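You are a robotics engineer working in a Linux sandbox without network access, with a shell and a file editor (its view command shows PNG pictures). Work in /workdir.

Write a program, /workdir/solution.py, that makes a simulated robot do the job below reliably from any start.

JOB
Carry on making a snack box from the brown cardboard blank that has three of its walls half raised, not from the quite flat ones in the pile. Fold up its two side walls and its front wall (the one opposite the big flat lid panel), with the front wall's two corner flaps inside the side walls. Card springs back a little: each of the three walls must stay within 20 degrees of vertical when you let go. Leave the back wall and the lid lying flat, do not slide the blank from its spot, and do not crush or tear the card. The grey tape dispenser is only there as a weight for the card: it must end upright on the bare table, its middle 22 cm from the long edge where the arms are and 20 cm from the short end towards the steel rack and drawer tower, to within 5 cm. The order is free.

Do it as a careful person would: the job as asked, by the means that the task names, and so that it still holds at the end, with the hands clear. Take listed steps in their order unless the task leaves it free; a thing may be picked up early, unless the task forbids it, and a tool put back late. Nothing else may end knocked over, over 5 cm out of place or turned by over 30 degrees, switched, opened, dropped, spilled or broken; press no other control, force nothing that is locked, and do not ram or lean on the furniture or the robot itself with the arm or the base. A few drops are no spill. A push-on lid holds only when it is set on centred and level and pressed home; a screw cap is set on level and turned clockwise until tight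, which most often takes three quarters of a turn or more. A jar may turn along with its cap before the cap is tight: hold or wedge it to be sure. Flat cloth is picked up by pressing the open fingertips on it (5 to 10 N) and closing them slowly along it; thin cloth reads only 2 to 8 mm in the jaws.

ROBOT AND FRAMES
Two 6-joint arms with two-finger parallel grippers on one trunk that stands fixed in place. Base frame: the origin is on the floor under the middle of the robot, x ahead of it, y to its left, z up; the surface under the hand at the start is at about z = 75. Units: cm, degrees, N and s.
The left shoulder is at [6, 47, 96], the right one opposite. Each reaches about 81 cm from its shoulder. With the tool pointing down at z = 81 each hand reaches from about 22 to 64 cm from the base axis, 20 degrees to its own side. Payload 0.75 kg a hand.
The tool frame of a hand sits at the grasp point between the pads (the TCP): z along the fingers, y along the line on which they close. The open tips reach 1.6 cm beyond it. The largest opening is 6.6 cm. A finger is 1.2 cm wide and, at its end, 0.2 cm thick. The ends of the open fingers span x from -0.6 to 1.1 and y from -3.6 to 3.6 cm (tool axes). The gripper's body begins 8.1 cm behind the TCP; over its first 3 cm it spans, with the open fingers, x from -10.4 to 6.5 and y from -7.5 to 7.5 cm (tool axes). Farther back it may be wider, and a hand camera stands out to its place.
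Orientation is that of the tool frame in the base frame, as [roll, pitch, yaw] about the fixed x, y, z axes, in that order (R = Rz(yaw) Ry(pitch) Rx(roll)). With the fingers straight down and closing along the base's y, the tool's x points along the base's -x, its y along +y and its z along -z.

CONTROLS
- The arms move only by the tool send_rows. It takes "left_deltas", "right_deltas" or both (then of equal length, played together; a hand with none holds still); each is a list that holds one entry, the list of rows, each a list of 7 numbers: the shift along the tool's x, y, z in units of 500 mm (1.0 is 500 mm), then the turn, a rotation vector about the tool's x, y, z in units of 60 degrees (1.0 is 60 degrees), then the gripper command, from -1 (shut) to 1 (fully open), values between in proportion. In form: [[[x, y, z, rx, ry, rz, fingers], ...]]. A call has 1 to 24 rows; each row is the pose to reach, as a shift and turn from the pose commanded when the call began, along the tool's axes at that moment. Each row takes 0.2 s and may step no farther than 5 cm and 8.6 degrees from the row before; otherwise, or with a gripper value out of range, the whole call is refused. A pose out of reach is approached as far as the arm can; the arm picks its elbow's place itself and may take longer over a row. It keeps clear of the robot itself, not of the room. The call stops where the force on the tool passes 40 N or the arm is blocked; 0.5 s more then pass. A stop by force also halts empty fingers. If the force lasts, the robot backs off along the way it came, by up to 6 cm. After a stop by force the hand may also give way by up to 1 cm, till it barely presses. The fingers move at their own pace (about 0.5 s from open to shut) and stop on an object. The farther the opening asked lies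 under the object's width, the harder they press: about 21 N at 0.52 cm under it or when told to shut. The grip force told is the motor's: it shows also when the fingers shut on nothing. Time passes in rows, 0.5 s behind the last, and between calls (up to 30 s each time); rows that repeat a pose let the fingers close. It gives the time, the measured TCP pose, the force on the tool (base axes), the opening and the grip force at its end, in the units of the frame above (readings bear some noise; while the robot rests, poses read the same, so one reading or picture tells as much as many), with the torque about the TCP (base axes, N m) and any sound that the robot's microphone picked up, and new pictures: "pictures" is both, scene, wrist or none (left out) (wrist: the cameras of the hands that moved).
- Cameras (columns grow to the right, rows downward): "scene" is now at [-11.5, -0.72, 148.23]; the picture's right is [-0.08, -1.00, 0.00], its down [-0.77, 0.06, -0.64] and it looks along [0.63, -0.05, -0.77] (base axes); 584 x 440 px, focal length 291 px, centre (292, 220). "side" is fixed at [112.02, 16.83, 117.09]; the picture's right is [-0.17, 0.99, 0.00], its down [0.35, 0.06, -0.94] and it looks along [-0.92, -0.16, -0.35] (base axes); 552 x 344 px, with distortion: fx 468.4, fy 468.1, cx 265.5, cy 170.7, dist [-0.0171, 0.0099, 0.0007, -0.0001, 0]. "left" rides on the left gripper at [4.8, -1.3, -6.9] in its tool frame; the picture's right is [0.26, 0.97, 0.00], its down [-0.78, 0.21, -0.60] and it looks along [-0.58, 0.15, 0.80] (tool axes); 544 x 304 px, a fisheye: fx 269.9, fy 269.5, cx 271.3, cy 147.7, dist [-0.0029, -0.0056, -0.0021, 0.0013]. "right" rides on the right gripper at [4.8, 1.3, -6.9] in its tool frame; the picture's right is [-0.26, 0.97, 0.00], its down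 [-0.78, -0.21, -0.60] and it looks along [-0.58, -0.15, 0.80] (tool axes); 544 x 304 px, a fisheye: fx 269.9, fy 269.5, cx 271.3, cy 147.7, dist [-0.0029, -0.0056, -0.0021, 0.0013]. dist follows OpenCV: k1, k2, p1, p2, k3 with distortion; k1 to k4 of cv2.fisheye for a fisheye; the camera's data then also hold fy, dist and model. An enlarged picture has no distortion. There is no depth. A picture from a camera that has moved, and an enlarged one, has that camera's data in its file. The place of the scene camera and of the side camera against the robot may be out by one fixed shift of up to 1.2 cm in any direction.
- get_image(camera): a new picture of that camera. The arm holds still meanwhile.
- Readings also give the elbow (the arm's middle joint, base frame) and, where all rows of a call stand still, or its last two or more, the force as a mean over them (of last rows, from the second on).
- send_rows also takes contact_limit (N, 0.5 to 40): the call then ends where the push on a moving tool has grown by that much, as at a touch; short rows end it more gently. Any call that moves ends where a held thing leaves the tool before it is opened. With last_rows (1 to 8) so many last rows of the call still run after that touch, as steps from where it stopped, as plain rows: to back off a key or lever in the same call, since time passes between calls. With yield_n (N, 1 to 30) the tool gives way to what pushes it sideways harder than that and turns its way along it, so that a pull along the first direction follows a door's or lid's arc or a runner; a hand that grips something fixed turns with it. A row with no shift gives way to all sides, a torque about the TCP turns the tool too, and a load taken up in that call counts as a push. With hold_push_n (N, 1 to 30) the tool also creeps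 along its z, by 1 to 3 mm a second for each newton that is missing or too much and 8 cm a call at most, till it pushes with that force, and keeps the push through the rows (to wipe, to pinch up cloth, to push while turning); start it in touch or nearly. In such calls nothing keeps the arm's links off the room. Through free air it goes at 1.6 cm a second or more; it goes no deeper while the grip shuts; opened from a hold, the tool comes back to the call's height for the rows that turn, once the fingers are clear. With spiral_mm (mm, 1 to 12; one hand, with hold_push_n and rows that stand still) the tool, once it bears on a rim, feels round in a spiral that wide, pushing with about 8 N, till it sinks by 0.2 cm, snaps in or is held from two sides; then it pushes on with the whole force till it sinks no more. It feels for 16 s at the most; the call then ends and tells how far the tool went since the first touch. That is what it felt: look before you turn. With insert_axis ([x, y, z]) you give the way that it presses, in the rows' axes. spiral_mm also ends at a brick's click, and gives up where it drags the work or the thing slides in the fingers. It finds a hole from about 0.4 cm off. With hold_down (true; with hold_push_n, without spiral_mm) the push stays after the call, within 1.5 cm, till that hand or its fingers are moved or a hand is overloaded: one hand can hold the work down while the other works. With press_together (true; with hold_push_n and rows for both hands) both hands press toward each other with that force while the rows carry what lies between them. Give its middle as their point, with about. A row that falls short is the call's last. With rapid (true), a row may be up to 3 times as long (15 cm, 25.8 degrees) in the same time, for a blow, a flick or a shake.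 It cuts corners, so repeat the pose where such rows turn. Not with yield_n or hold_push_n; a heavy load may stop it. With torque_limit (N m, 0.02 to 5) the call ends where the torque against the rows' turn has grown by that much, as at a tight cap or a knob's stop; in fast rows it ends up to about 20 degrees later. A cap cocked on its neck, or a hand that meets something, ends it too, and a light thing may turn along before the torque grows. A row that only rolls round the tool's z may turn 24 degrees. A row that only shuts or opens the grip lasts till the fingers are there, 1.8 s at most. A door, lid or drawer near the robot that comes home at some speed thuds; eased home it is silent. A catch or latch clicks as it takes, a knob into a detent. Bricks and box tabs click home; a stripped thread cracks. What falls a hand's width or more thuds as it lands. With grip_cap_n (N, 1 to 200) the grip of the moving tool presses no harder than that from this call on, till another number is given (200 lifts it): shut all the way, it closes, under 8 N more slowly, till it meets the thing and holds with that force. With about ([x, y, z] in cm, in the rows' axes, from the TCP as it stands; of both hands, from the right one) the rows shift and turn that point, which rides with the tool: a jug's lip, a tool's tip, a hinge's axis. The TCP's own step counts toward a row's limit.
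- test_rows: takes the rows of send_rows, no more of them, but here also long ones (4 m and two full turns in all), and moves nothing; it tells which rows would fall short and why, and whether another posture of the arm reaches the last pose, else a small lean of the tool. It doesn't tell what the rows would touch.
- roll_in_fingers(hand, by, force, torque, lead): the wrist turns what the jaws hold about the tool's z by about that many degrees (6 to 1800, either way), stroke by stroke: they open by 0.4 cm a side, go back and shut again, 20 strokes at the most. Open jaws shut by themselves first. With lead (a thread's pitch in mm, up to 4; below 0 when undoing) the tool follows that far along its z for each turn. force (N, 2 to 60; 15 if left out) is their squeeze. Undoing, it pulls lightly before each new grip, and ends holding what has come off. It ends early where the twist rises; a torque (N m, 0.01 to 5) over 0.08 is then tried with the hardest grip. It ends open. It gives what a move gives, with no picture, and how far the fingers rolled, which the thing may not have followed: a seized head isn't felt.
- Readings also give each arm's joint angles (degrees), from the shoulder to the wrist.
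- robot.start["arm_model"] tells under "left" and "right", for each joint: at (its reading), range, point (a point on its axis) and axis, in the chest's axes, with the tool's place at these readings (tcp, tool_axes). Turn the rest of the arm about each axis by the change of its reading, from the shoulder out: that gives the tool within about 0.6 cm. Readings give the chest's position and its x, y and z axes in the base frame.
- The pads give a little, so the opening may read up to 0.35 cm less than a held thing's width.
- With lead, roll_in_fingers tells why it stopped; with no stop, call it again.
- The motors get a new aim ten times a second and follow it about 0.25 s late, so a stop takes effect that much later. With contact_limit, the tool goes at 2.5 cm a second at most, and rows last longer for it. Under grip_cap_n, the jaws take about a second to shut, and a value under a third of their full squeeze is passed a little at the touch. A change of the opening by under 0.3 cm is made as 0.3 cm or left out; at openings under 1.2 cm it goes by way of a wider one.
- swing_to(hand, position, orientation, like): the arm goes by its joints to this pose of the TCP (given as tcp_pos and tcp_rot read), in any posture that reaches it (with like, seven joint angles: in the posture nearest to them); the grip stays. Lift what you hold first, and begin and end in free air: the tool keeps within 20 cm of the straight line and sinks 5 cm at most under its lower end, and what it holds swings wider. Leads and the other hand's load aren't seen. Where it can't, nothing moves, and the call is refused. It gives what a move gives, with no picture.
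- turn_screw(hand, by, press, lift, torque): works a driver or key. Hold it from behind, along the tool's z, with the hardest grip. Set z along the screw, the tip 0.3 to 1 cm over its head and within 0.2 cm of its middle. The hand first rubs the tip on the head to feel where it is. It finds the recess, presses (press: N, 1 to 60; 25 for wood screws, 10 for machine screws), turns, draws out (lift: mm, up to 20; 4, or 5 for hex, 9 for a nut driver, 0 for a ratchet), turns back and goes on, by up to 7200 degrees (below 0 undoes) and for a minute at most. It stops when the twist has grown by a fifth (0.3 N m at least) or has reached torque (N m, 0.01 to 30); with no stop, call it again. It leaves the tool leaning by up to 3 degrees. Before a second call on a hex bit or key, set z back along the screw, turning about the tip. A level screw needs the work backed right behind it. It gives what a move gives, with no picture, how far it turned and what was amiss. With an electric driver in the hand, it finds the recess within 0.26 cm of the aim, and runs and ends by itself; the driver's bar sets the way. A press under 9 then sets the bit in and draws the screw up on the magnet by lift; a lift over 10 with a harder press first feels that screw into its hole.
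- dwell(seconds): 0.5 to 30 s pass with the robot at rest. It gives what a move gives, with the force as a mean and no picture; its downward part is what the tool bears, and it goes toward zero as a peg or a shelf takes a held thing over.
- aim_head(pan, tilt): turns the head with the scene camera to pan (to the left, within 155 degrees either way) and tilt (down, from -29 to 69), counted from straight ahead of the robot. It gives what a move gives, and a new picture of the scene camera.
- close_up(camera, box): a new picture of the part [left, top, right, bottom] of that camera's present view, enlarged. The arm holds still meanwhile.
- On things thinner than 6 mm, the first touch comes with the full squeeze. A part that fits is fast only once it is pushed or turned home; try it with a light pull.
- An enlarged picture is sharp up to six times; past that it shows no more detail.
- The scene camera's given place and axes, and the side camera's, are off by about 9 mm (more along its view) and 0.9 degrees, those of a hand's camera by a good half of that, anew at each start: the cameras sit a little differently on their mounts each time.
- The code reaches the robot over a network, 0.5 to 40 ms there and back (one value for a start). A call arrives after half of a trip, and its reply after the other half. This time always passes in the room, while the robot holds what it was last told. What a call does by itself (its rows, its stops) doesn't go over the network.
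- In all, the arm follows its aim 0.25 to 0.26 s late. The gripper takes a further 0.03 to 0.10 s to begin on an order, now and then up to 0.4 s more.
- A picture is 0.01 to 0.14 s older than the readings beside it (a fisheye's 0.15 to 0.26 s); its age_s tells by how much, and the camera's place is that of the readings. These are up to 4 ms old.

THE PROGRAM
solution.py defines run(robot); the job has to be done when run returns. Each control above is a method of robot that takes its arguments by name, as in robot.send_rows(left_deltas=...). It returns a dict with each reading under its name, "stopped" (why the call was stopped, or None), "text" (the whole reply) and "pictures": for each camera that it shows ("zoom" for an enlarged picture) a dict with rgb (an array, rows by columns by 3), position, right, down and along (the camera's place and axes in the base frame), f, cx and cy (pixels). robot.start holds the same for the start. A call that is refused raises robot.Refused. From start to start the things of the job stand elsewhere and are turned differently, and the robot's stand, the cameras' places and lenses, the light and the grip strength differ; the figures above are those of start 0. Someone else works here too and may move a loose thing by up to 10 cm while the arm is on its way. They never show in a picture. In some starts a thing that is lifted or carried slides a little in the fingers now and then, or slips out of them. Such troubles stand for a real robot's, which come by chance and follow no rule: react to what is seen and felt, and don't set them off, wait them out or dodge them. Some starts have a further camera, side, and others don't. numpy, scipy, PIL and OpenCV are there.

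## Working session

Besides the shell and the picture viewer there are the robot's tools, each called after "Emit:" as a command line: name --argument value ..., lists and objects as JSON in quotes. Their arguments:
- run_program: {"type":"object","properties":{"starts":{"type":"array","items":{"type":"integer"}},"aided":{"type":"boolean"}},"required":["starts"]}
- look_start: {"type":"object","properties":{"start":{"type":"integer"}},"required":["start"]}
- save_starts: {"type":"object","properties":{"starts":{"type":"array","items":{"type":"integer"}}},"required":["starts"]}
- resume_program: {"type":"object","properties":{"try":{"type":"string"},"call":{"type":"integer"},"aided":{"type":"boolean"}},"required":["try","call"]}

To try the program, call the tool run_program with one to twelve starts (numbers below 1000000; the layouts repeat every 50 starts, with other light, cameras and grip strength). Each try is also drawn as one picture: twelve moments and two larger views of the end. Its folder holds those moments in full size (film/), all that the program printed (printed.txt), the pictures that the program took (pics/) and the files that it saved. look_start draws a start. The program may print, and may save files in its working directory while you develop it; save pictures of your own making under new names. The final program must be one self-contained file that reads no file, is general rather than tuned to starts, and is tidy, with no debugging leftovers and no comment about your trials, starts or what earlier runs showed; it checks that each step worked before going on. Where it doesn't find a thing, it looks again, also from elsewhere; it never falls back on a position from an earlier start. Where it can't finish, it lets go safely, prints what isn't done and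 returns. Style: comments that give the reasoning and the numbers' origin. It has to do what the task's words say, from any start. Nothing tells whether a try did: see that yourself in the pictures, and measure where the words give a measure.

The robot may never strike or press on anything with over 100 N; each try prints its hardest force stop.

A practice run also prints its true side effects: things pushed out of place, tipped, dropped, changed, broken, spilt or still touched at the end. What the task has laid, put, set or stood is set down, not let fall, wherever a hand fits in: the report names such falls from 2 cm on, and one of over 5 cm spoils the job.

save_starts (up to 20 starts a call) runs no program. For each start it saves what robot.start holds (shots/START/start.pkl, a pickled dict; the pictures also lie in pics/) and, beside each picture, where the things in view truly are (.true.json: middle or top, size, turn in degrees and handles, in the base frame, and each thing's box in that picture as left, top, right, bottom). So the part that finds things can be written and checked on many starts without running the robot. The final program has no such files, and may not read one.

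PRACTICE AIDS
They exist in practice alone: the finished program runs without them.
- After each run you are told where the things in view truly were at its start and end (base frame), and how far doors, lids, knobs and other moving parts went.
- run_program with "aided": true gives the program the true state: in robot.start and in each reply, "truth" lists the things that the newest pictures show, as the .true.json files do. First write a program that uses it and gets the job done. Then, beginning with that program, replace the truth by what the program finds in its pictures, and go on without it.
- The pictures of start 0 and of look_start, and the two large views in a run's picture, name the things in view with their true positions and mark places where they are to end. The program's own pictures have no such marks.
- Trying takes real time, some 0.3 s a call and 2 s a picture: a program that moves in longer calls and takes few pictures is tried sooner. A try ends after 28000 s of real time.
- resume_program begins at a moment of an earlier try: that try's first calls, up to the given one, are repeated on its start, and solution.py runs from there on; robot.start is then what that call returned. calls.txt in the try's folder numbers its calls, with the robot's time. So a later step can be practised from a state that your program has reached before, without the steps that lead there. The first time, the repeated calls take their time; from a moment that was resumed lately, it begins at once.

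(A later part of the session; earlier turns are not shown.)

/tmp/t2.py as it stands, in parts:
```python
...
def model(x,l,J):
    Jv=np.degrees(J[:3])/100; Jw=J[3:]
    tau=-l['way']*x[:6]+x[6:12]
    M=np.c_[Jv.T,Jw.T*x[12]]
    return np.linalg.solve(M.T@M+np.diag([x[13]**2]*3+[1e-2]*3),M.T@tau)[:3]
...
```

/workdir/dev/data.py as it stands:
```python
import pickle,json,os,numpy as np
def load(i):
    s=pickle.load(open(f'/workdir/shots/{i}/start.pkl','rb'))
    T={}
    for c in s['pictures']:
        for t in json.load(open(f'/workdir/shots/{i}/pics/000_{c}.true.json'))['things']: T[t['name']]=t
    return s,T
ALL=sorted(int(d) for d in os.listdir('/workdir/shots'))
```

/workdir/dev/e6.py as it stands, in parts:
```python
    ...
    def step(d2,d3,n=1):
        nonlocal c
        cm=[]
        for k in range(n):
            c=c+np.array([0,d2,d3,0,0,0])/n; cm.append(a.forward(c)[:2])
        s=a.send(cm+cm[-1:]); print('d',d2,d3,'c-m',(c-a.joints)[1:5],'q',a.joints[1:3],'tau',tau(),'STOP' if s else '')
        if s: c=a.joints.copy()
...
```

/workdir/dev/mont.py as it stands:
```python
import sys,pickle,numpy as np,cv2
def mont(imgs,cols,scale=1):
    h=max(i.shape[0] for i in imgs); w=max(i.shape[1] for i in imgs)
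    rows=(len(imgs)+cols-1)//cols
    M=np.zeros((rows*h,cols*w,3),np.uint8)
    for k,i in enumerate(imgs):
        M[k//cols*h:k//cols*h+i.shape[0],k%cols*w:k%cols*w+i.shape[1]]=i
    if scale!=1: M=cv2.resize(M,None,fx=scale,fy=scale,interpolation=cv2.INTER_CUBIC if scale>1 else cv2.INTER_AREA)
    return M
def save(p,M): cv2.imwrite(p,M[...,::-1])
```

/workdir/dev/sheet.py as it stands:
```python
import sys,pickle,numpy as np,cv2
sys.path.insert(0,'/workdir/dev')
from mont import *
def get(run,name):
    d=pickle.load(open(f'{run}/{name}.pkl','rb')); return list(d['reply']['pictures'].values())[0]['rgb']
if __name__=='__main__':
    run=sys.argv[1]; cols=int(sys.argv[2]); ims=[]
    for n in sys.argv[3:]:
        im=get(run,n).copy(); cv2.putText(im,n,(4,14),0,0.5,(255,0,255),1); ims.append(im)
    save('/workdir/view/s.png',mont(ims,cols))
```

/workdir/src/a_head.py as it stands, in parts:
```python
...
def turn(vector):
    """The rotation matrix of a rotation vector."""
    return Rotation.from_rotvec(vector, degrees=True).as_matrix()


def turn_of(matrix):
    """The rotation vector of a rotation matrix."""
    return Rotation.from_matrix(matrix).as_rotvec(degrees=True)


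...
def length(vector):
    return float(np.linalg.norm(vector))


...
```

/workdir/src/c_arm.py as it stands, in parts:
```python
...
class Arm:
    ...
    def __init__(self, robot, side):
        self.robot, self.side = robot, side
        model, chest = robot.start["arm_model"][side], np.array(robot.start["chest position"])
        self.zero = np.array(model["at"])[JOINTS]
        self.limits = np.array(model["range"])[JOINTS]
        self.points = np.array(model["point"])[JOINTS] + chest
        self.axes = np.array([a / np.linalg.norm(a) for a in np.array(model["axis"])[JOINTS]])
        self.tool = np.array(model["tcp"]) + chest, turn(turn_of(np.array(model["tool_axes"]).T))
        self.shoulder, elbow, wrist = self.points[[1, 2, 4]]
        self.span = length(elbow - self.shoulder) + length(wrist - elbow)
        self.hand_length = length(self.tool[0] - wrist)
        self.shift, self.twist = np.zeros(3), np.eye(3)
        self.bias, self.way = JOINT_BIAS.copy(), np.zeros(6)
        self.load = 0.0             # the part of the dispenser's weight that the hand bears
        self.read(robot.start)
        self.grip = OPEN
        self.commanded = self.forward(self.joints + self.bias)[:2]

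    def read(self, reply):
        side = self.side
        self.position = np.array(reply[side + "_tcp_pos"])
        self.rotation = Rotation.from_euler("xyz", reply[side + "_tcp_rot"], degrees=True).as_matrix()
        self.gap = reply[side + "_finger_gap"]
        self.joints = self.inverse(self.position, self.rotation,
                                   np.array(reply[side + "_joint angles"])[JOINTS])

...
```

View /workdir/view/s.png

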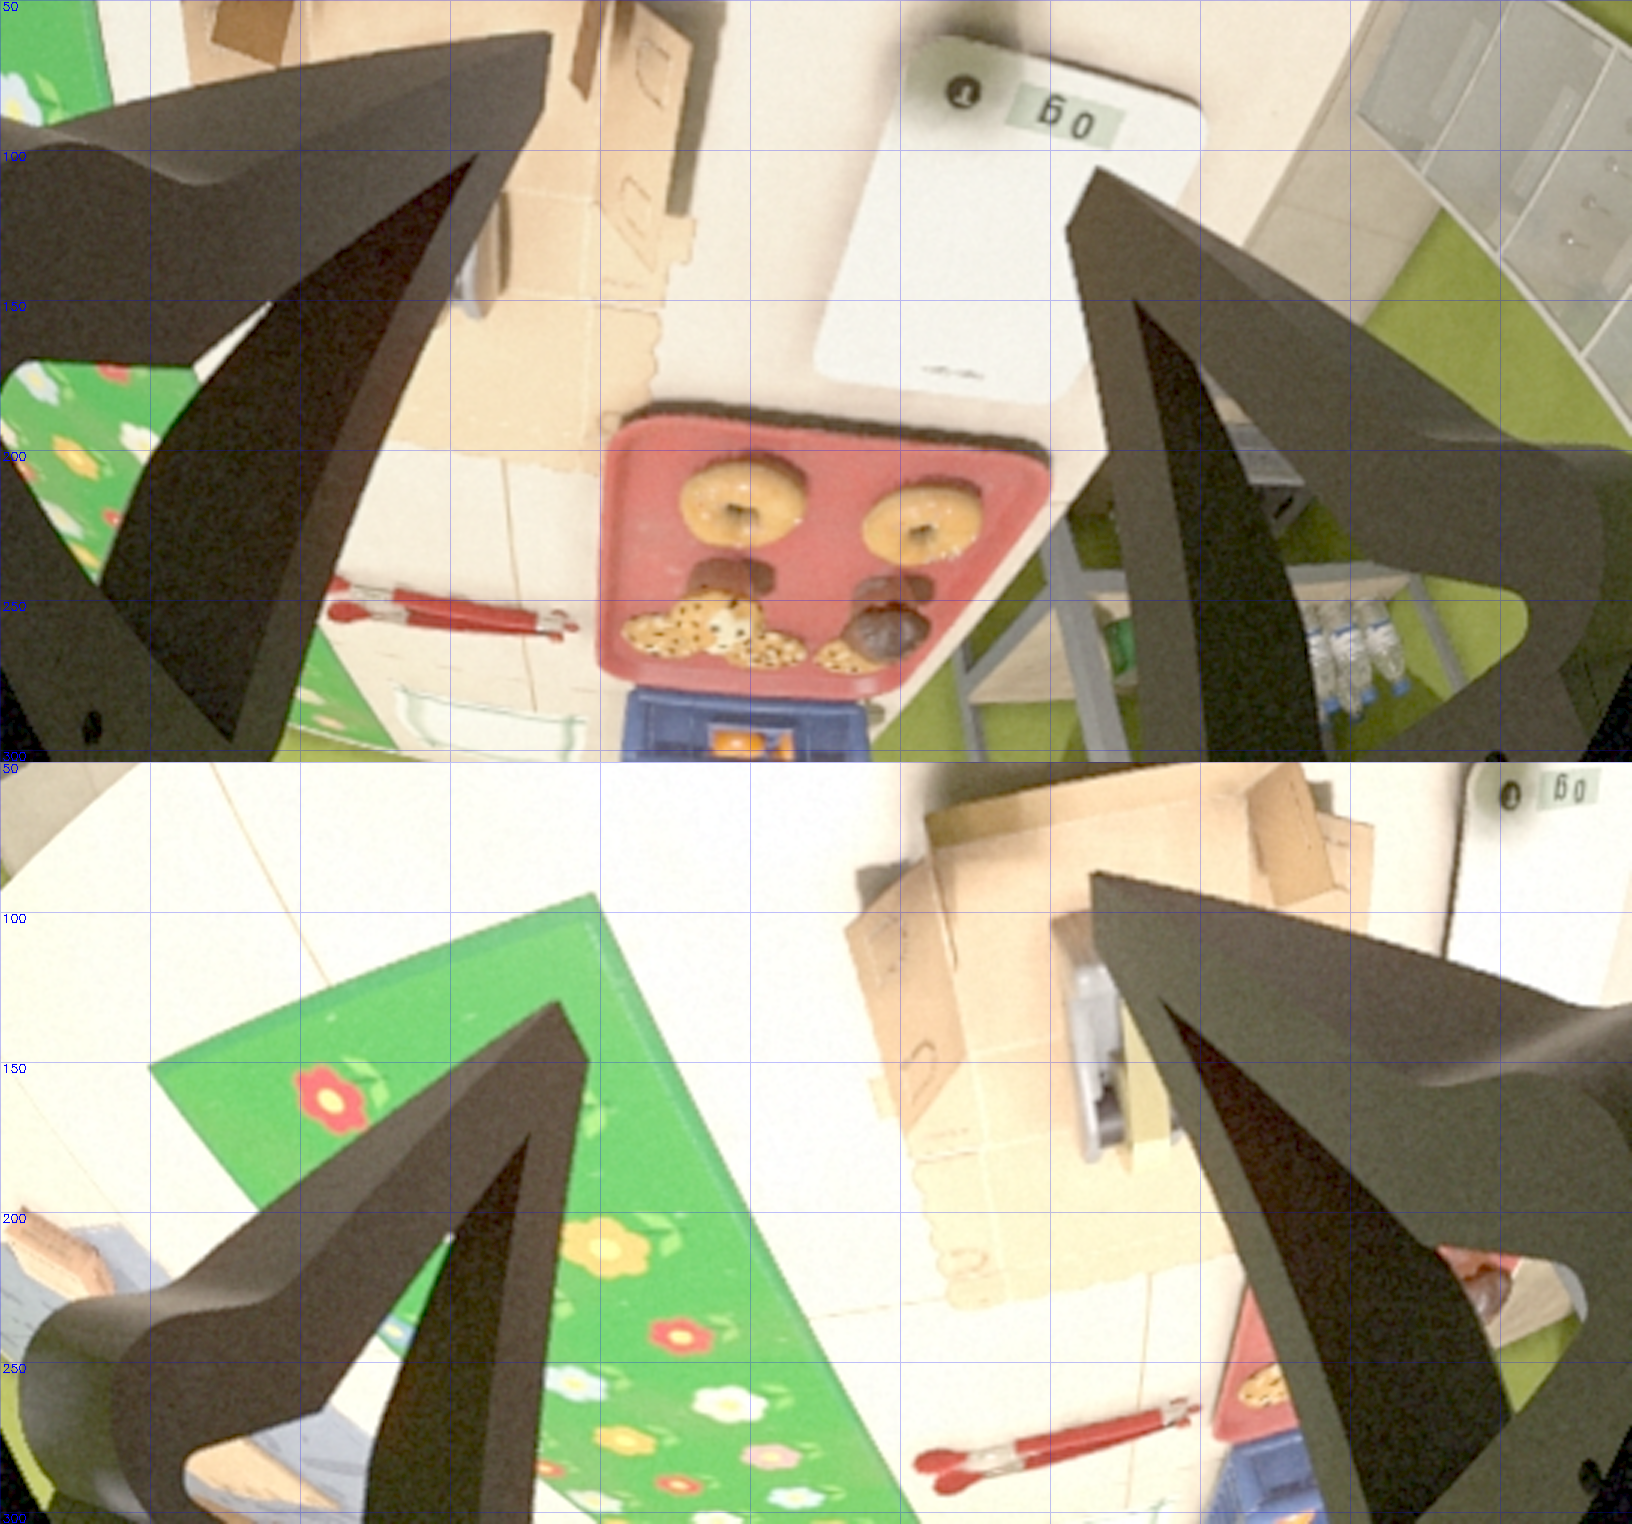

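```bash
cd /workdir; cat > src/b_see.py <<'E'


# ---------------------------------------------------------------- pictures

class View:
    """A picture, its camera and the edges that it shows."""

    def __init__(self, picture):
        self.rgb = picture["rgb"]
        self.size = np.array(self.rgb.shape[1::-1])
        self.position = np.array(picture["position"], float)
        self.axes = turn(turn_of(np.array([picture[name] for name in ("right", "down", "along")])))
        self.focal = np.array([picture["f"], picture.get("fy", picture["f"])])
        self.centre = np.array([picture["cx"], picture["cy"]]) - 0.5     # pixels count from their middles
        self.fisheye = picture["dist"][:4] if picture.get("model") == "fisheye" else None
        self.edges = edges_of(self.rgb)

    def pixels(self, points):
        seen = (np.asarray(points) - self.position) @ self.axes.T
        across, ahead = seen[..., :2], seen[..., 2:]
        if self.fisheye is None:
            return self.centre + self.focal * across / np.maximum(ahead, 1e-3)
        radius = np.linalg.norm(across, axis=-1, keepdims=True) + 1e-9
        angle = np.arctan2(radius, ahead)
        bent = angle * np.polyval([*self.fisheye[::-1], 1.0], angle ** 2)
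        return self.centre + self.focal * across * bent / radius

    def shows(self, points):
        pixels = self.pixels(points)
        return np.all((pixels > 2) & (pixels < self.size - 3), axis=-1)

    def lines(self, pieces):
        """The middles, normals and lengths of short pieces of edge, in pixels."""
        ends = self.pixels(pieces)
        along = ends[..., 1, :] - ends[..., 0, :]
        size = np.linalg.norm(along, axis=-1) + 1e-9
        return ends.mean(axis=-2), along[..., ::-1] * [1, -1] / size[..., None], size

    def blurred(self, blur):
        """The edges spread sideways, scaled so that a clear line still counts 1 along its middle."""
        return cv2.GaussianBlur(self.edges, (0, 0), blur) * np.float32(np.sqrt(2 * np.pi) * blur)


def sample(image, pixels):
    """The image's values between its pixels; zero outside."""
    grid = pixels.reshape(-1, pixels.shape[-2], 2).astype(np.float32)
    values = cv2.remap(image, grid, None, cv2.INTER_LINEAR)
    return values.reshape(pixels.shape[:-1] + image.shape[2:])


def edges_of(rgb):
    """Thin edges as their strength (0 to 1), and that times cosine and sine of twice their angle.

    Twice the angle is the same on both sides of a crease, so lines and steps are found alike,
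    whichever side is the brighter. Colour counts: glare leaves little else of card on the table.
    """
    smooth = cv2.GaussianBlur(rgb.astype(np.float32), (0, 0), 0.8)
    dx, dy = (cv2.Sobel(smooth, cv2.CV_32F, *order) / 8 for order in ((1, 0), (0, 1)))
    cos2, sin2 = (dx * dx - dy * dy).mean(axis=2), 2 * (dx * dy).mean(axis=2)
    power, angle = np.hypot(cos2, sin2), np.arctan2(sin2, cos2)
    grid, across = np.dstack(np.indices(power.shape)[::-1]), np.dstack([np.cos(angle / 2), np.sin(angle / 2)])
    crest = (power >= sample(power, grid + across)) & (power > sample(power, grid - across))
    faint = max(9 * np.median(power), 2.0 ** 2)      # three times the grain, or 2 grey levels a pixel
    strength = crest * power / (power + faint)
    return np.dstack([strength, strength * np.cos(angle), strength * np.sin(angle)]).astype(np.float32)


def agreement(edges, pixels, normals):
    """How much edge lies at these pixels with its normal within about 25 degrees of `normals`."""
    found, x, y = sample(edges, pixels), normals[..., 0], normals[..., 1]
    aligned = found[..., 1] * (x * x - y * y) + found[..., 2] * 2 * x * y
    return np.clip((aligned - 0.6 * found[..., 0]) / 0.4, 0, 1)


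# ---------------------------------------------------------------- shapes and their fitting

class Shape:
    """Edges in short pieces that a camera may find, and triangles that may hide them."""

    def __init__(self, pieces=(), faces=()):
        self.pieces, self.faces = np.reshape(pieces, (-1, 2, 3)), np.reshape(faces, (-1, 3, 3))

    def __add__(self, other):
        return Shape(np.r_[self.pieces, other.pieces], np.r_[self.faces, other.faces])

    def moved(self, position, rotation=np.eye(3)):
        return Shape(self.pieces @ rotation.T + position, self.faces @ rotation.T + position)

    def seen_by(self, view, others=None):
        """The pieces that are in the picture and behind no face, of this shape or of `others`."""
        corners = (self if others is None else self + others).faces - view.position
        rays = self.pieces.mean(axis=1) - view.position
        sides = np.einsum("rk,fck->rfc", rays, np.cross(corners, np.roll(corners, 1, axis=1)))
        through = np.all(sides > 0, axis=2) | np.all(sides < 0, axis=2)
        normals = np.cross(corners[:, 1] - corners[:, 0], corners[:, 2] - corners[:, 0])
        part = np.sum(normals * corners[:, 0], axis=1) / (rays @ normals.T + 1e-12)
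        # A face less than 0.15 cm in front of a piece is the one that the piece lies on.
        hidden = through & (part > 0) & (part < 1 - 0.15 / np.linalg.norm(rays, axis=1)[:, None])
        return ~hidden.any(axis=1) & view.shows(self.pieces).all(axis=1)


def line(*points, step=0.6):
    """An open line of edges through the points."""
    pieces = []
    for start, end in zip(points, points[1:]):
        marks = np.linspace(start, end, int(length(np.subtract(end, start)) / step) + 2)
        pieces += list(zip(marks, marks[1:]))
    return Shape(pieces)


def sheet(*corners):
    """A flat face with an edge all round; all of it must be in sight from the first corner."""
    fan = [(corners[0], a, b) for a, b in zip(corners[1:], corners[2:])]
    return line(*corners, corners[0]) + Shape(faces=fan)


def prism(profile, along, eye):
    """A flat face drawn out by the vector `along`. Of the edges that run that way,
    those show that are sharp or that make the outline for a camera at `eye`."""
    profile = np.array(profile, float)
    shape = sheet(*profile) + sheet(*(profile + along))
    for before, here, after in zip(np.roll(profile, 1, axis=0), profile, np.roll(profile, -1, axis=0)):
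        shape += Shape(faces=[(here, after, after + along), (here, after + along, here + along)])
        across = np.cross(here - eye, along)
        sharp = (here - before) @ (after - here) < 0.5 * length(here - before) * length(after - here)
        if sharp or (across @ (before - here)) * (across @ (after - here)) > 0:
            shape += line(here, here + along)
    return shape


def arc(x, y, radius, first, last, count):
    angles = np.radians(np.linspace(first, last, count))
    return list(zip(x + radius * np.cos(angles), y + radius * np.sin(angles)))


def support(view, pieces, blur=1.2):
    """The part of the pieces' length along which the picture shows an edge."""
    middles, normals, sizes = view.lines(pieces)
    weights = np.minimum(sizes, 6.0)
    return np.sum(weights * agreement(view.blurred(blur), middles, normals), axis=-1) / (weights.sum(axis=-1) + 1e-9)


def refine(view, model, values, guess, spread, reaches=(6, 4, 3, 2, 1.5, 1.2, 1.2)):
    """Pull `model(values)` onto the edges that lie within a shrinking reach (in pixels) of it.

    `values` holds one candidate a row; `spread` tells how far from `guess` each may be expected.
    """
    nudges = np.r_[[0 * spread], np.diag(0.02 * spread)]
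    for reach in reaches:
        middles, normals, sizes = view.lines(model(values[:, None] + nudges))
        slopes = np.sum((middles[:, 1:] - middles[:, :1]) * normals[:, :1], axis=-1) / 0.02
        middles, normals, sizes = middles[:, 0], normals[:, 0], sizes[:, 0]
        offsets = np.arange(-2.5 * reach, 2.5 * reach + 0.1, 0.25 * max(reach, 2))
        probes = middles[:, None] + offsets[:, None, None] * normals[:, None]
        pull = agreement(view.edges, probes, normals[:, None]) * np.exp(-0.5 * (offsets[:, None] / reach) ** 2)
        pull *= offsets[1] - offsets[0]
        total = pull.sum(axis=1)
        misses = np.einsum("o,nom->nm", offsets, pull) / (total + 1e-9)
        # Neighbouring pieces err alike, so only 30 pixels of edge count as one measurement.
        weights = total / (total + 0.2) * np.minimum(sizes, 6.0) / 30 / (0.5 * reach) ** 2
        normal = np.einsum("nim,nm,njm->nij", slopes, weights, slopes) + np.eye(len(spread))
        wanted = np.einsum("nim,nm->ni", slopes, weights * misses) - (values - guess) / spread
        values = values + spread * np.linalg.solve(normal, wanted[..., None])[..., 0]
    return values


def search(view, model, guess, spread, tries=4000, keep=20):
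    """The values that lay `model(values)` best on the picture's edges, and their support.

    Random values around the guess are ranked on blurred edges; the best of them are refined.
    """
    guess, spread = np.array(guess, float), np.array(spread, float)
    values = guess + spread * np.random.default_rng(0).normal(size=(tries, len(guess)))
    ranks = np.concatenate([support(view, model(values[first:first + 500])[:, ::2], 3.5)
                            for first in range(0, tries, 500)])
    values = refine(view, model, values[np.argsort(-ranks)[:keep]], guess, spread)
    supports = support(view, model(values))
    best = np.argmax(supports - 0.003 * np.sum(((values - guess) / spread) ** 2, axis=1))
    return values[best], float(supports[best])


def turns(vectors):
    """The rotation matrices of an array of rotation vectors."""
    return turn(vectors.reshape(-1, 3)).reshape(vectors.shape + (3,))


def carried(pieces, shifts, vectors, pivot):
    """The pieces turned about `pivot` and then shifted, once for each of the shifts and turns."""
    points = (pieces.reshape(-1, 3) - pivot) @ np.swapaxes(turns(vectors), -1, -2) + pivot + shifts[..., None, :]
    return points.reshape(shifts.shape[:-1] + pieces.shape)
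E
cat > dev/v.py <<'E'
import sys,pickle,glob,os,time
sys.path.insert(0,'/workdir/dev')
from mont import *
from data import *
for f in ['a_head','b_see','b_things','c_arm']:
    p=f'/workdir/src/{f}.py'
    if os.path.exists(p): exec(compile(open(p).read(),p,'exec'))
np.set_printoptions(suppress=True,precision=2,linewidth=200)
def pk(run,name):
    d=pickle.load(open(f'{run}/{name}.pkl','rb')); side,p=list(d['reply']['pictures'].items())[0]; return View(p),side,d
def tool(rep,side): return np.array(rep[side+'_tcp_pos']),Rotation.from_euler('xyz',rep[side+'_tcp_rot'],degrees=True).as_matrix()
def draw(view,pieces,k=2,im=None,gamma=1,col=None):
    if im is None:
        im=cv2.resize(view.rgb,None,fx=k,fy=k,interpolation=cv2.INTER_CUBIC); im=(255*(im/255.)**gamma).astype(np.uint8)
    if len(pieces)==0: return im
    m,n,s=view.lines(pieces); a=agreement(view.blurred(1.2),m[None],n[None])[0]
    for p,q in zip(m,a):
        cv2.circle(im,tuple(np.round(((p+0.5)*k-0.5)*16).astype(int)),int(16*1.0),col or ((0,0,255) if q>0.4 else (255,0,0)),-1,cv2.LINE_AA,4)
    return im
RUNS=sorted(glob.glob('/workdir/runs/01[67]_start*'))
E
cat > /tmp/a.py <<'E'
exec(open('/workdir/dev/v.py').read())
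from scipy.optimize import least_squares
# given mount distribution
for side in('left','right'):
    o=[]
    for i in ALL:
        s,T=load(i); p,R=tool(s,side); o.append(R.T@(np.array(s['pictures'][side]['position'])-p))
    print(side,np.mean(o,0),np.std(o,0))
print(s['pictures']['left']['right'],s['pictures']['left']['position'])
s,T=load(4)
obs={'left':{-1:[(183.5,61),(181.5,86),(40,85),(91,304)],1:[(366,105.5),(355.5,127),(491,188),(376,304)]},
     'right':{1:[(365,87),(365,112),(522,130),(456,304)],-1:[(185.5,129),(196,149),(60,222),(177,304)]}}
V={k:View(s['pictures'][k]) for k in obs}
def f(x):
    P=x[:12].reshape(4,3); r=[]
    for j,side in enumerate(obs):
        p,R=tool(s,side); m=x[12+3*j:15+3*j]
        for sg in(1,-1):
            W=(P*[1,sg,1]-m)@R.T+p; px=V[side].pixels(W); o=np.array(obs[side][sg])-0.5
            r+=list((px[:2]-o[:2]).ravel())
            for a,b in((0,2),(1,3)):
                c=V[side].pixels(W[a]+np.linspace(0,1.6,400)[:,None]*(W[b]-W[a])); k=np.argmin(np.linalg.norm(c-o[b],axis=1)); k=min(k,398); t=c[k+1]-c[k]; t/=length(t); d=c[k]-o[b]; r.append(t[0]*d[1]-t[1]*d[0])
    return np.r_[r,x[12:]/0.3,(P[1,1]-3.3)*20,(P[3,1]-3.3)*20,(P[0,2]-1.6)*5,(P[2,2]+2.5)*10,(P[3,2]+4)*10]
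r=least_squares(f,np.r_[0.6,3.5,1.6,-.6,3.3,1.6,1.5,5.5,-2.5,-1.5,3.3,-4,np.zeros(6)]); print(r.x.reshape(-1,3),r.fun)
E
python3 /tmp/a.py
```

```text
left [ 4.78 -1.25 -6.86] [0.05 0.04 0.02]
right [ 4.77  1.27 -6.94] [0.05 0.03 0.07]
[-0.25  0.97  0.02] [ 30.72   0.47 107.02]
[[ 1.27  3.04  0.99]
 [ 0.32  3.07  1.08]
 [ 1.97  4.57 -2.5 ]
 [-1.45  3.56 -3.9 ]
 [-0.3   0.18 -0.05]
 [ 0.3  -0.33  0.51]] [-1.87  0.29 -2.14 -0.07 -0.01 -3.6   1.49  0.84  0.33  1.06 -0.2   1.89  3.   -1.06  5.03 -1.74  0.05  7.18 -0.16 -0.99  0.27 -0.7   0.28 -0.05 -1.01  0.59 -0.18  1.01 -1.09  1.7  -4.54  5.19 -3.05
 -0.    1.02]
```

```bash
cd /workdir; sed -i 's/(P\[1,1\]-3.3)\*20,(P\[3,1\]-3.3)\*20,(P\[0,2\]-1.6)\*5/(P[1,1]-3.3)*2,(P[3,1]-3.3)*2,(P[0,2]-1.6)*2/; s/^print(s\[.pictures.\]\[.left.\]\[.right.\].*/print(list(s["pictures"]["left"]["right"]))/' /tmp/a.py; python3 /tmp/a.py; cat > /tmp/b.py <<'E'
exec(open('/workdir/dev/v.py').read())
ims=[]
for side in('left','right'):
    A=np.array([load(i)[0]['pictures'][side]['rgb'].max(axis=2)<70 for i in ALL]).mean(0)
    ims.append(grid(cv2.resize(np.dstack([A*255]*3).astype(np.uint8),None,fx=1.5,fy=1.5),0,0,1/1.5,1/1.5,50,50))
save('view/s.png',mont(ims,2))
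E
sed -i '1a from cam import grid' /tmp/b.py; python3 /tmp/b.py
```

```text
left [ 4.78 -1.25 -6.86] [0.05 0.04 0.02]
right [ 4.77  1.27 -6.94] [0.05 0.03 0.07]
[np.float64(-0.2547), np.float64(0.9669), np.float64(0.0159)]
[[ 1.09  3.21  1.2 ]
 [ 0.24  3.12  1.04]
 [ 1.8   4.93 -2.5 ]
 [-2.5   4.11 -3.99]
 [-0.33  0.09 -0.22]
 [ 0.33 -0.24  0.31]] [-0.54  0.69 -0.27  0.02 -0.05 -0.94  2.05  0.93  2.38  1.02 -0.46  4.68  1.93 -0.78  2.77 -1.01  0.08  4.93 -0.72 -0.77 -0.71 -0.22  0.59 -1.74 -1.12  0.3  -0.73  1.12 -0.81  1.02 -0.36  1.62 -0.81
 -0.    0.07]
```

View /workdir/view/s.png

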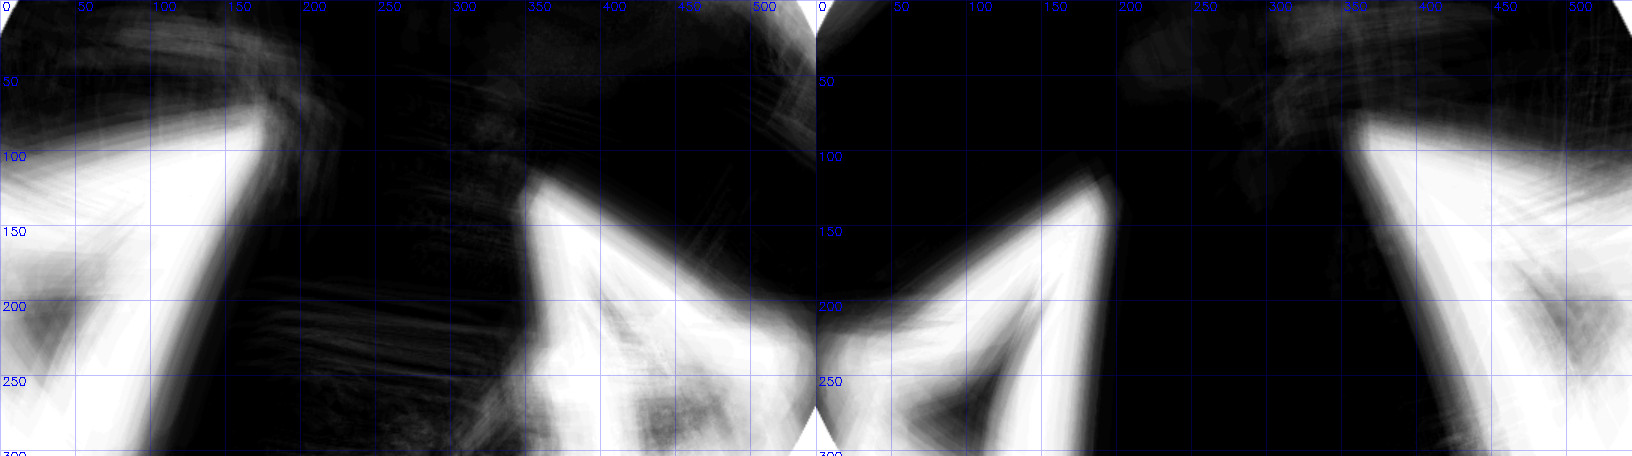

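```bash
cd /workdir; cat > dev/bundle.py <<'E'
def measure(view,pieces,reach):
    m,n,s=view.lines(pieces)
    off=np.arange(-2.5*reach,2.5*reach+0.1,0.5); pull=agreement(view.edges,m+off[:,None,None]*n,n[None])*np.exp(-0.5*(off[:,None]/reach)**2)*0.5
    tot=pull.sum(0); return m,n,off@pull/(tot+1e-9),tot/(tot+0.2)*np.minimum(s,6)/30/0.6**2
def bundle(items,P,P0,PS,reach=1.5):
    """items: dicts view, make(P)->pieces, pose(pieces,values)->pieces, values, guess, spread. One GN step."""
    k=len(P); H=np.eye(k); g=-(P-P0)/PS; back=[]; err=[]
    for it in items:
        base=it['make'](P); v=it['values']; sp=it['spread']
        m,n,miss,w=measure(it['view'],it['pose'](base,v),reach)
        J=[]
        for i in range(k):
            for e in(1e-4,-1e-4):
                Q=P.copy(); Q[i]+=e*PS[i]
                try: b=it['make'](Q)
                except IndexError: continue
                if b.shape==base.shape: break
            J.append(np.sum((it['view'].lines(it['pose'](b,v))[0]-m)*n,1)/e)
        J=np.array(J); K=np.sum((it['view'].lines(it['pose'](base,v+np.diag(1e-3*sp)))[0]-m)*n,-1)/1e-3
        A=(K*w)@K.T+np.eye(len(v)); a=(K*w)@miss-(v-it['guess'])/sp; B=(K*w)@J.T
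        H+=(J*w)@J.T-B.T@np.linalg.solve(A,B); g+=(J*w)@miss-B.T@np.linalg.solve(A,a); back.append((A,a,B)); err.append(np.sqrt(w@miss**2/w.sum()))
    d=np.linalg.solve(H,g)
    for it,(A,a,B) in zip(items,back): it['values']=it['values']+it['spread']*np.linalg.solve(A,a-B@d)
    return P+d*PS,np.mean(err),np.sqrt(np.diag(np.linalg.inv(H)))*PS
E
cat > /tmp/a.py <<'E'
exec(open('/workdir/dev/v.py').read()); exec(open('/workdir/dev/bundle.py').read())
def fingers(P):
    o=[]
    for sg,Q in zip((1,-1),P.reshape(2,4,3)):
        A,B,C,D=Q*[1,sg,1]
        for a,b,n in((A,C,14),(A,B,4),(B,D,20)):
            t=np.linspace(a,b,n+1); o+=list(zip(t,t[1:]))
    return np.array(o)
P0=np.tile([1.0,3.4,1.5,0,3.3,1.4,1.7,5,-2,-2.0,3.9,-3.5],2); PS=np.tile([.5,.3,.3,.5,.3,.5,1,1,.05,1,1,.05],2); P=np.tile([1.09,3.21,1.2,.24,3.12,1.04,1.7,4.7,-2,-2.3,4.0,-3.5],2)
items=[]
for i in ALL[:50]:
    s,T=load(i)
    for side in('left','right'):
        p,R=tool(s,side); v=View(s['pictures'][side])
        pose=lambda pc,x,p=p,R=R,v=v: carried(pc@R.T+p,x[...,:3]@R.T,x[...,3:]@R.T,v.position)
        items.append(dict(view=v,make=fingers,pose=pose,guess=np.zeros(6),spread=np.array([.3,.3,.3,.35,.35,.35]),side=side))
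for rnd in range(3):
    pc=fingers(P)
    for it in items: it['values'],it['s']=search(it['view'],lambda x:it['pose'](pc,x),it['guess'],it['spread']*1.3,tries=500,keep=4)
    for reach in(4,3,2,2,1.5): P,e,sd=bundle(items,P,P0,PS,reach)
    print(e,np.percentile([it['s'] for it in items],[0,10,50,90]))
print(P.reshape(-1,3),sd.reshape(-1,3).max(0))
for side in('left','right'):
    X=np.array([it['values'] for it in items if it['side']==side]); print(side,X.mean(0),X.std(0))
items.sort(key=lambda it:it['s'])
save('view/s.png',mont([draw(it['view'],it['pose'](fingers(P),it['values']),1.5,gamma=.6) for it in items[:2]+items[50:52]],2))
E
time python3 /tmp/a.py
```

```text
0.33016261393742286 [0.46 0.62 0.7  0.77]
0.31335101311474234 [0.39 0.72 0.79 0.84]
0.31231784679400065 [0.41 0.71 0.79 0.84]
[[ 1.13  3.08  1.07]
 [ 0.25  3.03  0.94]
 [ 1.76  4.41 -2.  ]
 [-1.33  3.46 -3.5 ]
 [ 1.17  3.04  1.  ]
 [ 0.26  3.    0.91]
 [ 1.76  4.4  -2.  ]
 [-1.27  3.42 -3.5 ]] [0.12 0.13 0.13]
left [ 0.1  -0.19  0.   -0.02  0.01  0.13] [0.38 0.25 0.46 0.19 0.12 0.24]
right [-0.1   0.19 -0.03  0.02 -0.01 -0.14] [0.34 0.25 0.39 0.18 0.1  0.24]
real	0m22.609s
user	0m22.473s
sys	0m0.484s
```

View /workdir/view/s.png

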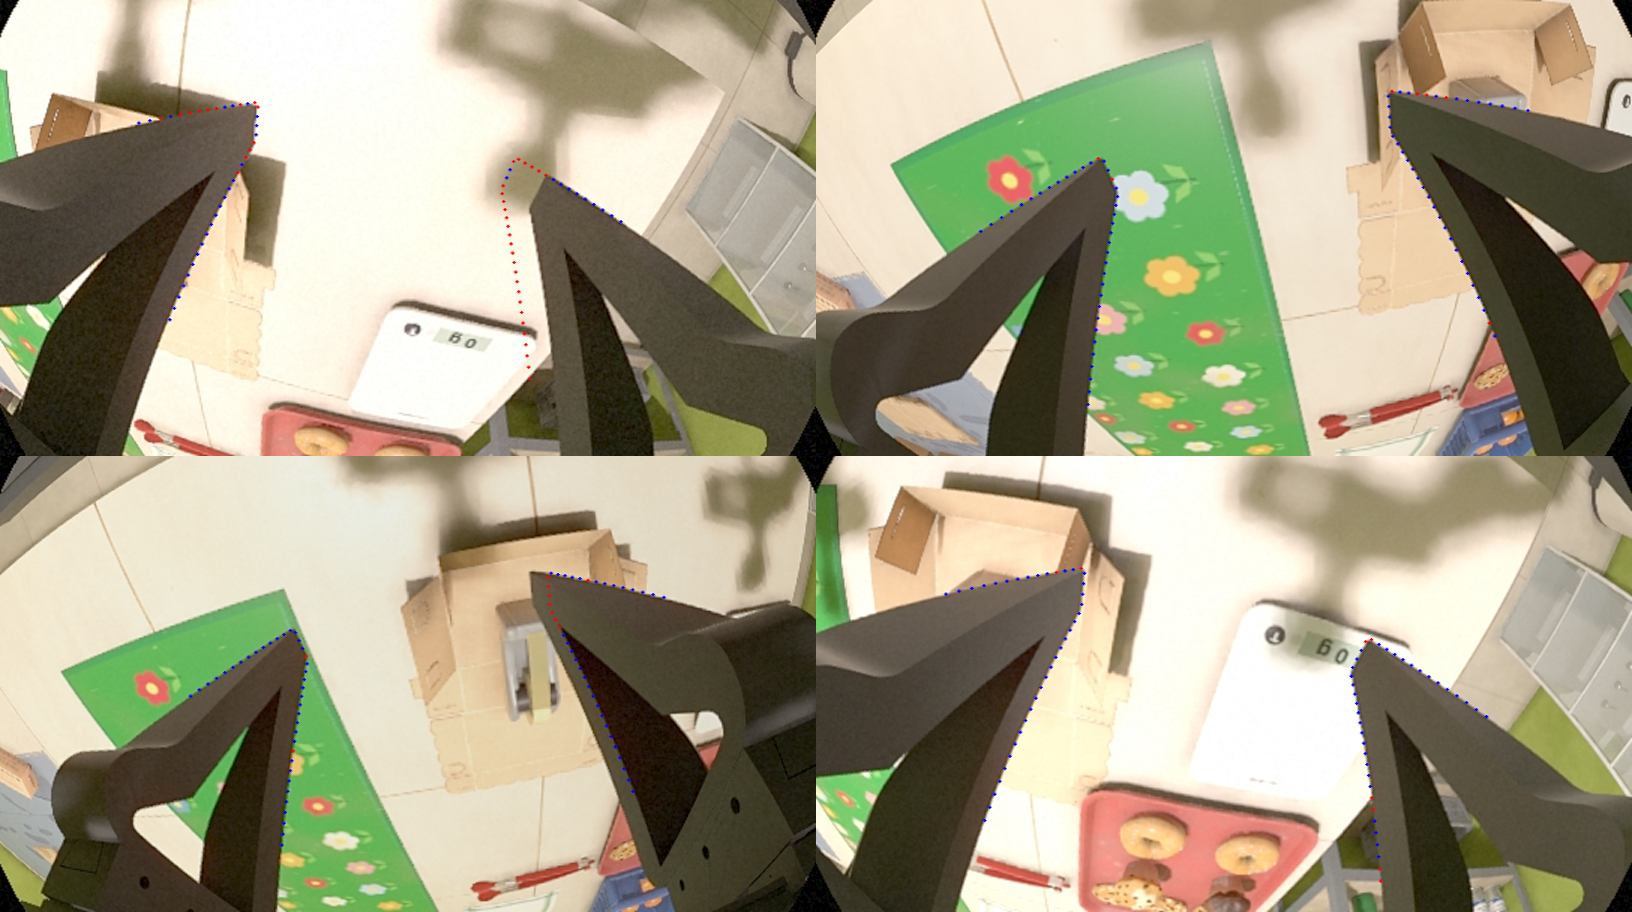

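```bash
cd /workdir; python3 - <<'E'
s=open('src/b_see.py').read()
s=s.replace("def __init__(self, picture):\n        self.rgb","def __init__(self, picture, faint=2.0):\n        self.rgb").replace("edges_of(self.rgb)","edges_of(self.rgb, faint)").replace("def edges_of(rgb):","def edges_of(rgb, faint):")
s=s.replace("""    faint = max(9 * np.median(power), 2.0 ** 2)      # three times the grain, or 2 grey levels a pixel
    strength = crest * power / (power + faint)""","""    # An edge counts half at `faint` grey levels a pixel, or at three times the grain if that is more.
    strength = crest * power / (power + max(faint ** 2, 9 * np.median(power)))""")
open('src/b_see.py','w').write(s)
s=open('/tmp/a.py').read()
s=s.replace("View(s['pictures'][side])","View(s['pictures'][side],12)").replace("tries=500,keep=4","tries=1500,keep=8")
s=s.replace("P0=np.tile([1.0,3.4,1.5,0,3.3,1.4,1.7,5,-2,-2.0,3.9,-3.5],2); PS=np.tile([.5,.3,.3,.5,.3,.5,1,1,.05,1,1,.05],2); P=np.tile([1.09,3.21,1.2,.24,3.12,1.04,1.7,4.7,-2,-2.3,4.0,-3.5],2)",
"P0=np.tile([0.8,3.4,1.6,-0.2,3.33,1.6,1.5,4.8,-1.6,-1.8,3.75,-3.2],2); PS=np.tile([.5,.3,.3,.5,.005,.5,1,1,.05,1,1,.05],2); P=P0.copy()")
open('/tmp/a.py','w').write(s)
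E
time python3 /tmp/a.py
```

```text
0.2955984309917737 [0.55 0.62 0.69 0.74]
0.295368658098522 [0.54 0.63 0.7  0.75]
0.2954270732577973 [0.54 0.63 0.7  0.75]
[[ 0.79  3.38  1.81]
 [-0.2   3.33  1.69]
 [ 1.48  4.86 -1.6 ]
 [-1.89  3.78 -3.2 ]
 [ 0.8   3.36  1.79]
 [-0.21  3.33  1.71]
 [ 1.47  4.9  -1.6 ]
 [-1.89  3.77 -3.2 ]] [0.06 0.09 0.07]
left [ 0.11 -0.08  0.   -0.05  0.01  0.13] [0.43 0.27 0.51 0.17 0.12 0.18]
right [-0.11  0.09  0.    0.05 -0.01 -0.14] [0.37 0.27 0.45 0.18 0.11 0.21]
real	0m28.205s
user	0m28.111s
sys	0m0.404s
```

```bash
cd /workdir
cat > /tmp/a.py <<'E'
exec(open('/workdir/dev/v.py').read())
ims=[]
for run,name in [('017_start12','look_front'),('017_start12','look_right'),('017_start30','look_left'),('017_start12','pick2_top'),('017_start30','pick2_far'),('017_start41','pick1_top'),('017_start12','disp1'),('017_start12','disp3'),('017_start41','blank0')]:
    v,side,d=pk('runs/'+run,name); c=v.pixels(d['truth']['tape dispenser']['centre']); r=90 if side!='zoom' else 220 if 'disp' in name else 110
    M=np.array([[r/270,0,c[0]-r],[0,r/270,max(c[1]-r,-10)]]); im=cv2.warpAffine(v.rgb,M,(540,540),flags=cv2.INTER_CUBIC|cv2.WARP_INVERSE_MAP); ims.append(im)
save('view/s.png',mont(ims,3))
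print(d['truth']['tape dispenser'])
E
python3 /tmp/a.py
```

```text
{'name': 'tape dispenser', 'centre': [54.0, -10.0, 78.7], 'size': [15.0, 5.8, 7.2], 'yaw': 0.0, 'tilt': 0, 'foot_top_z': [75.1, 82.3]}
```

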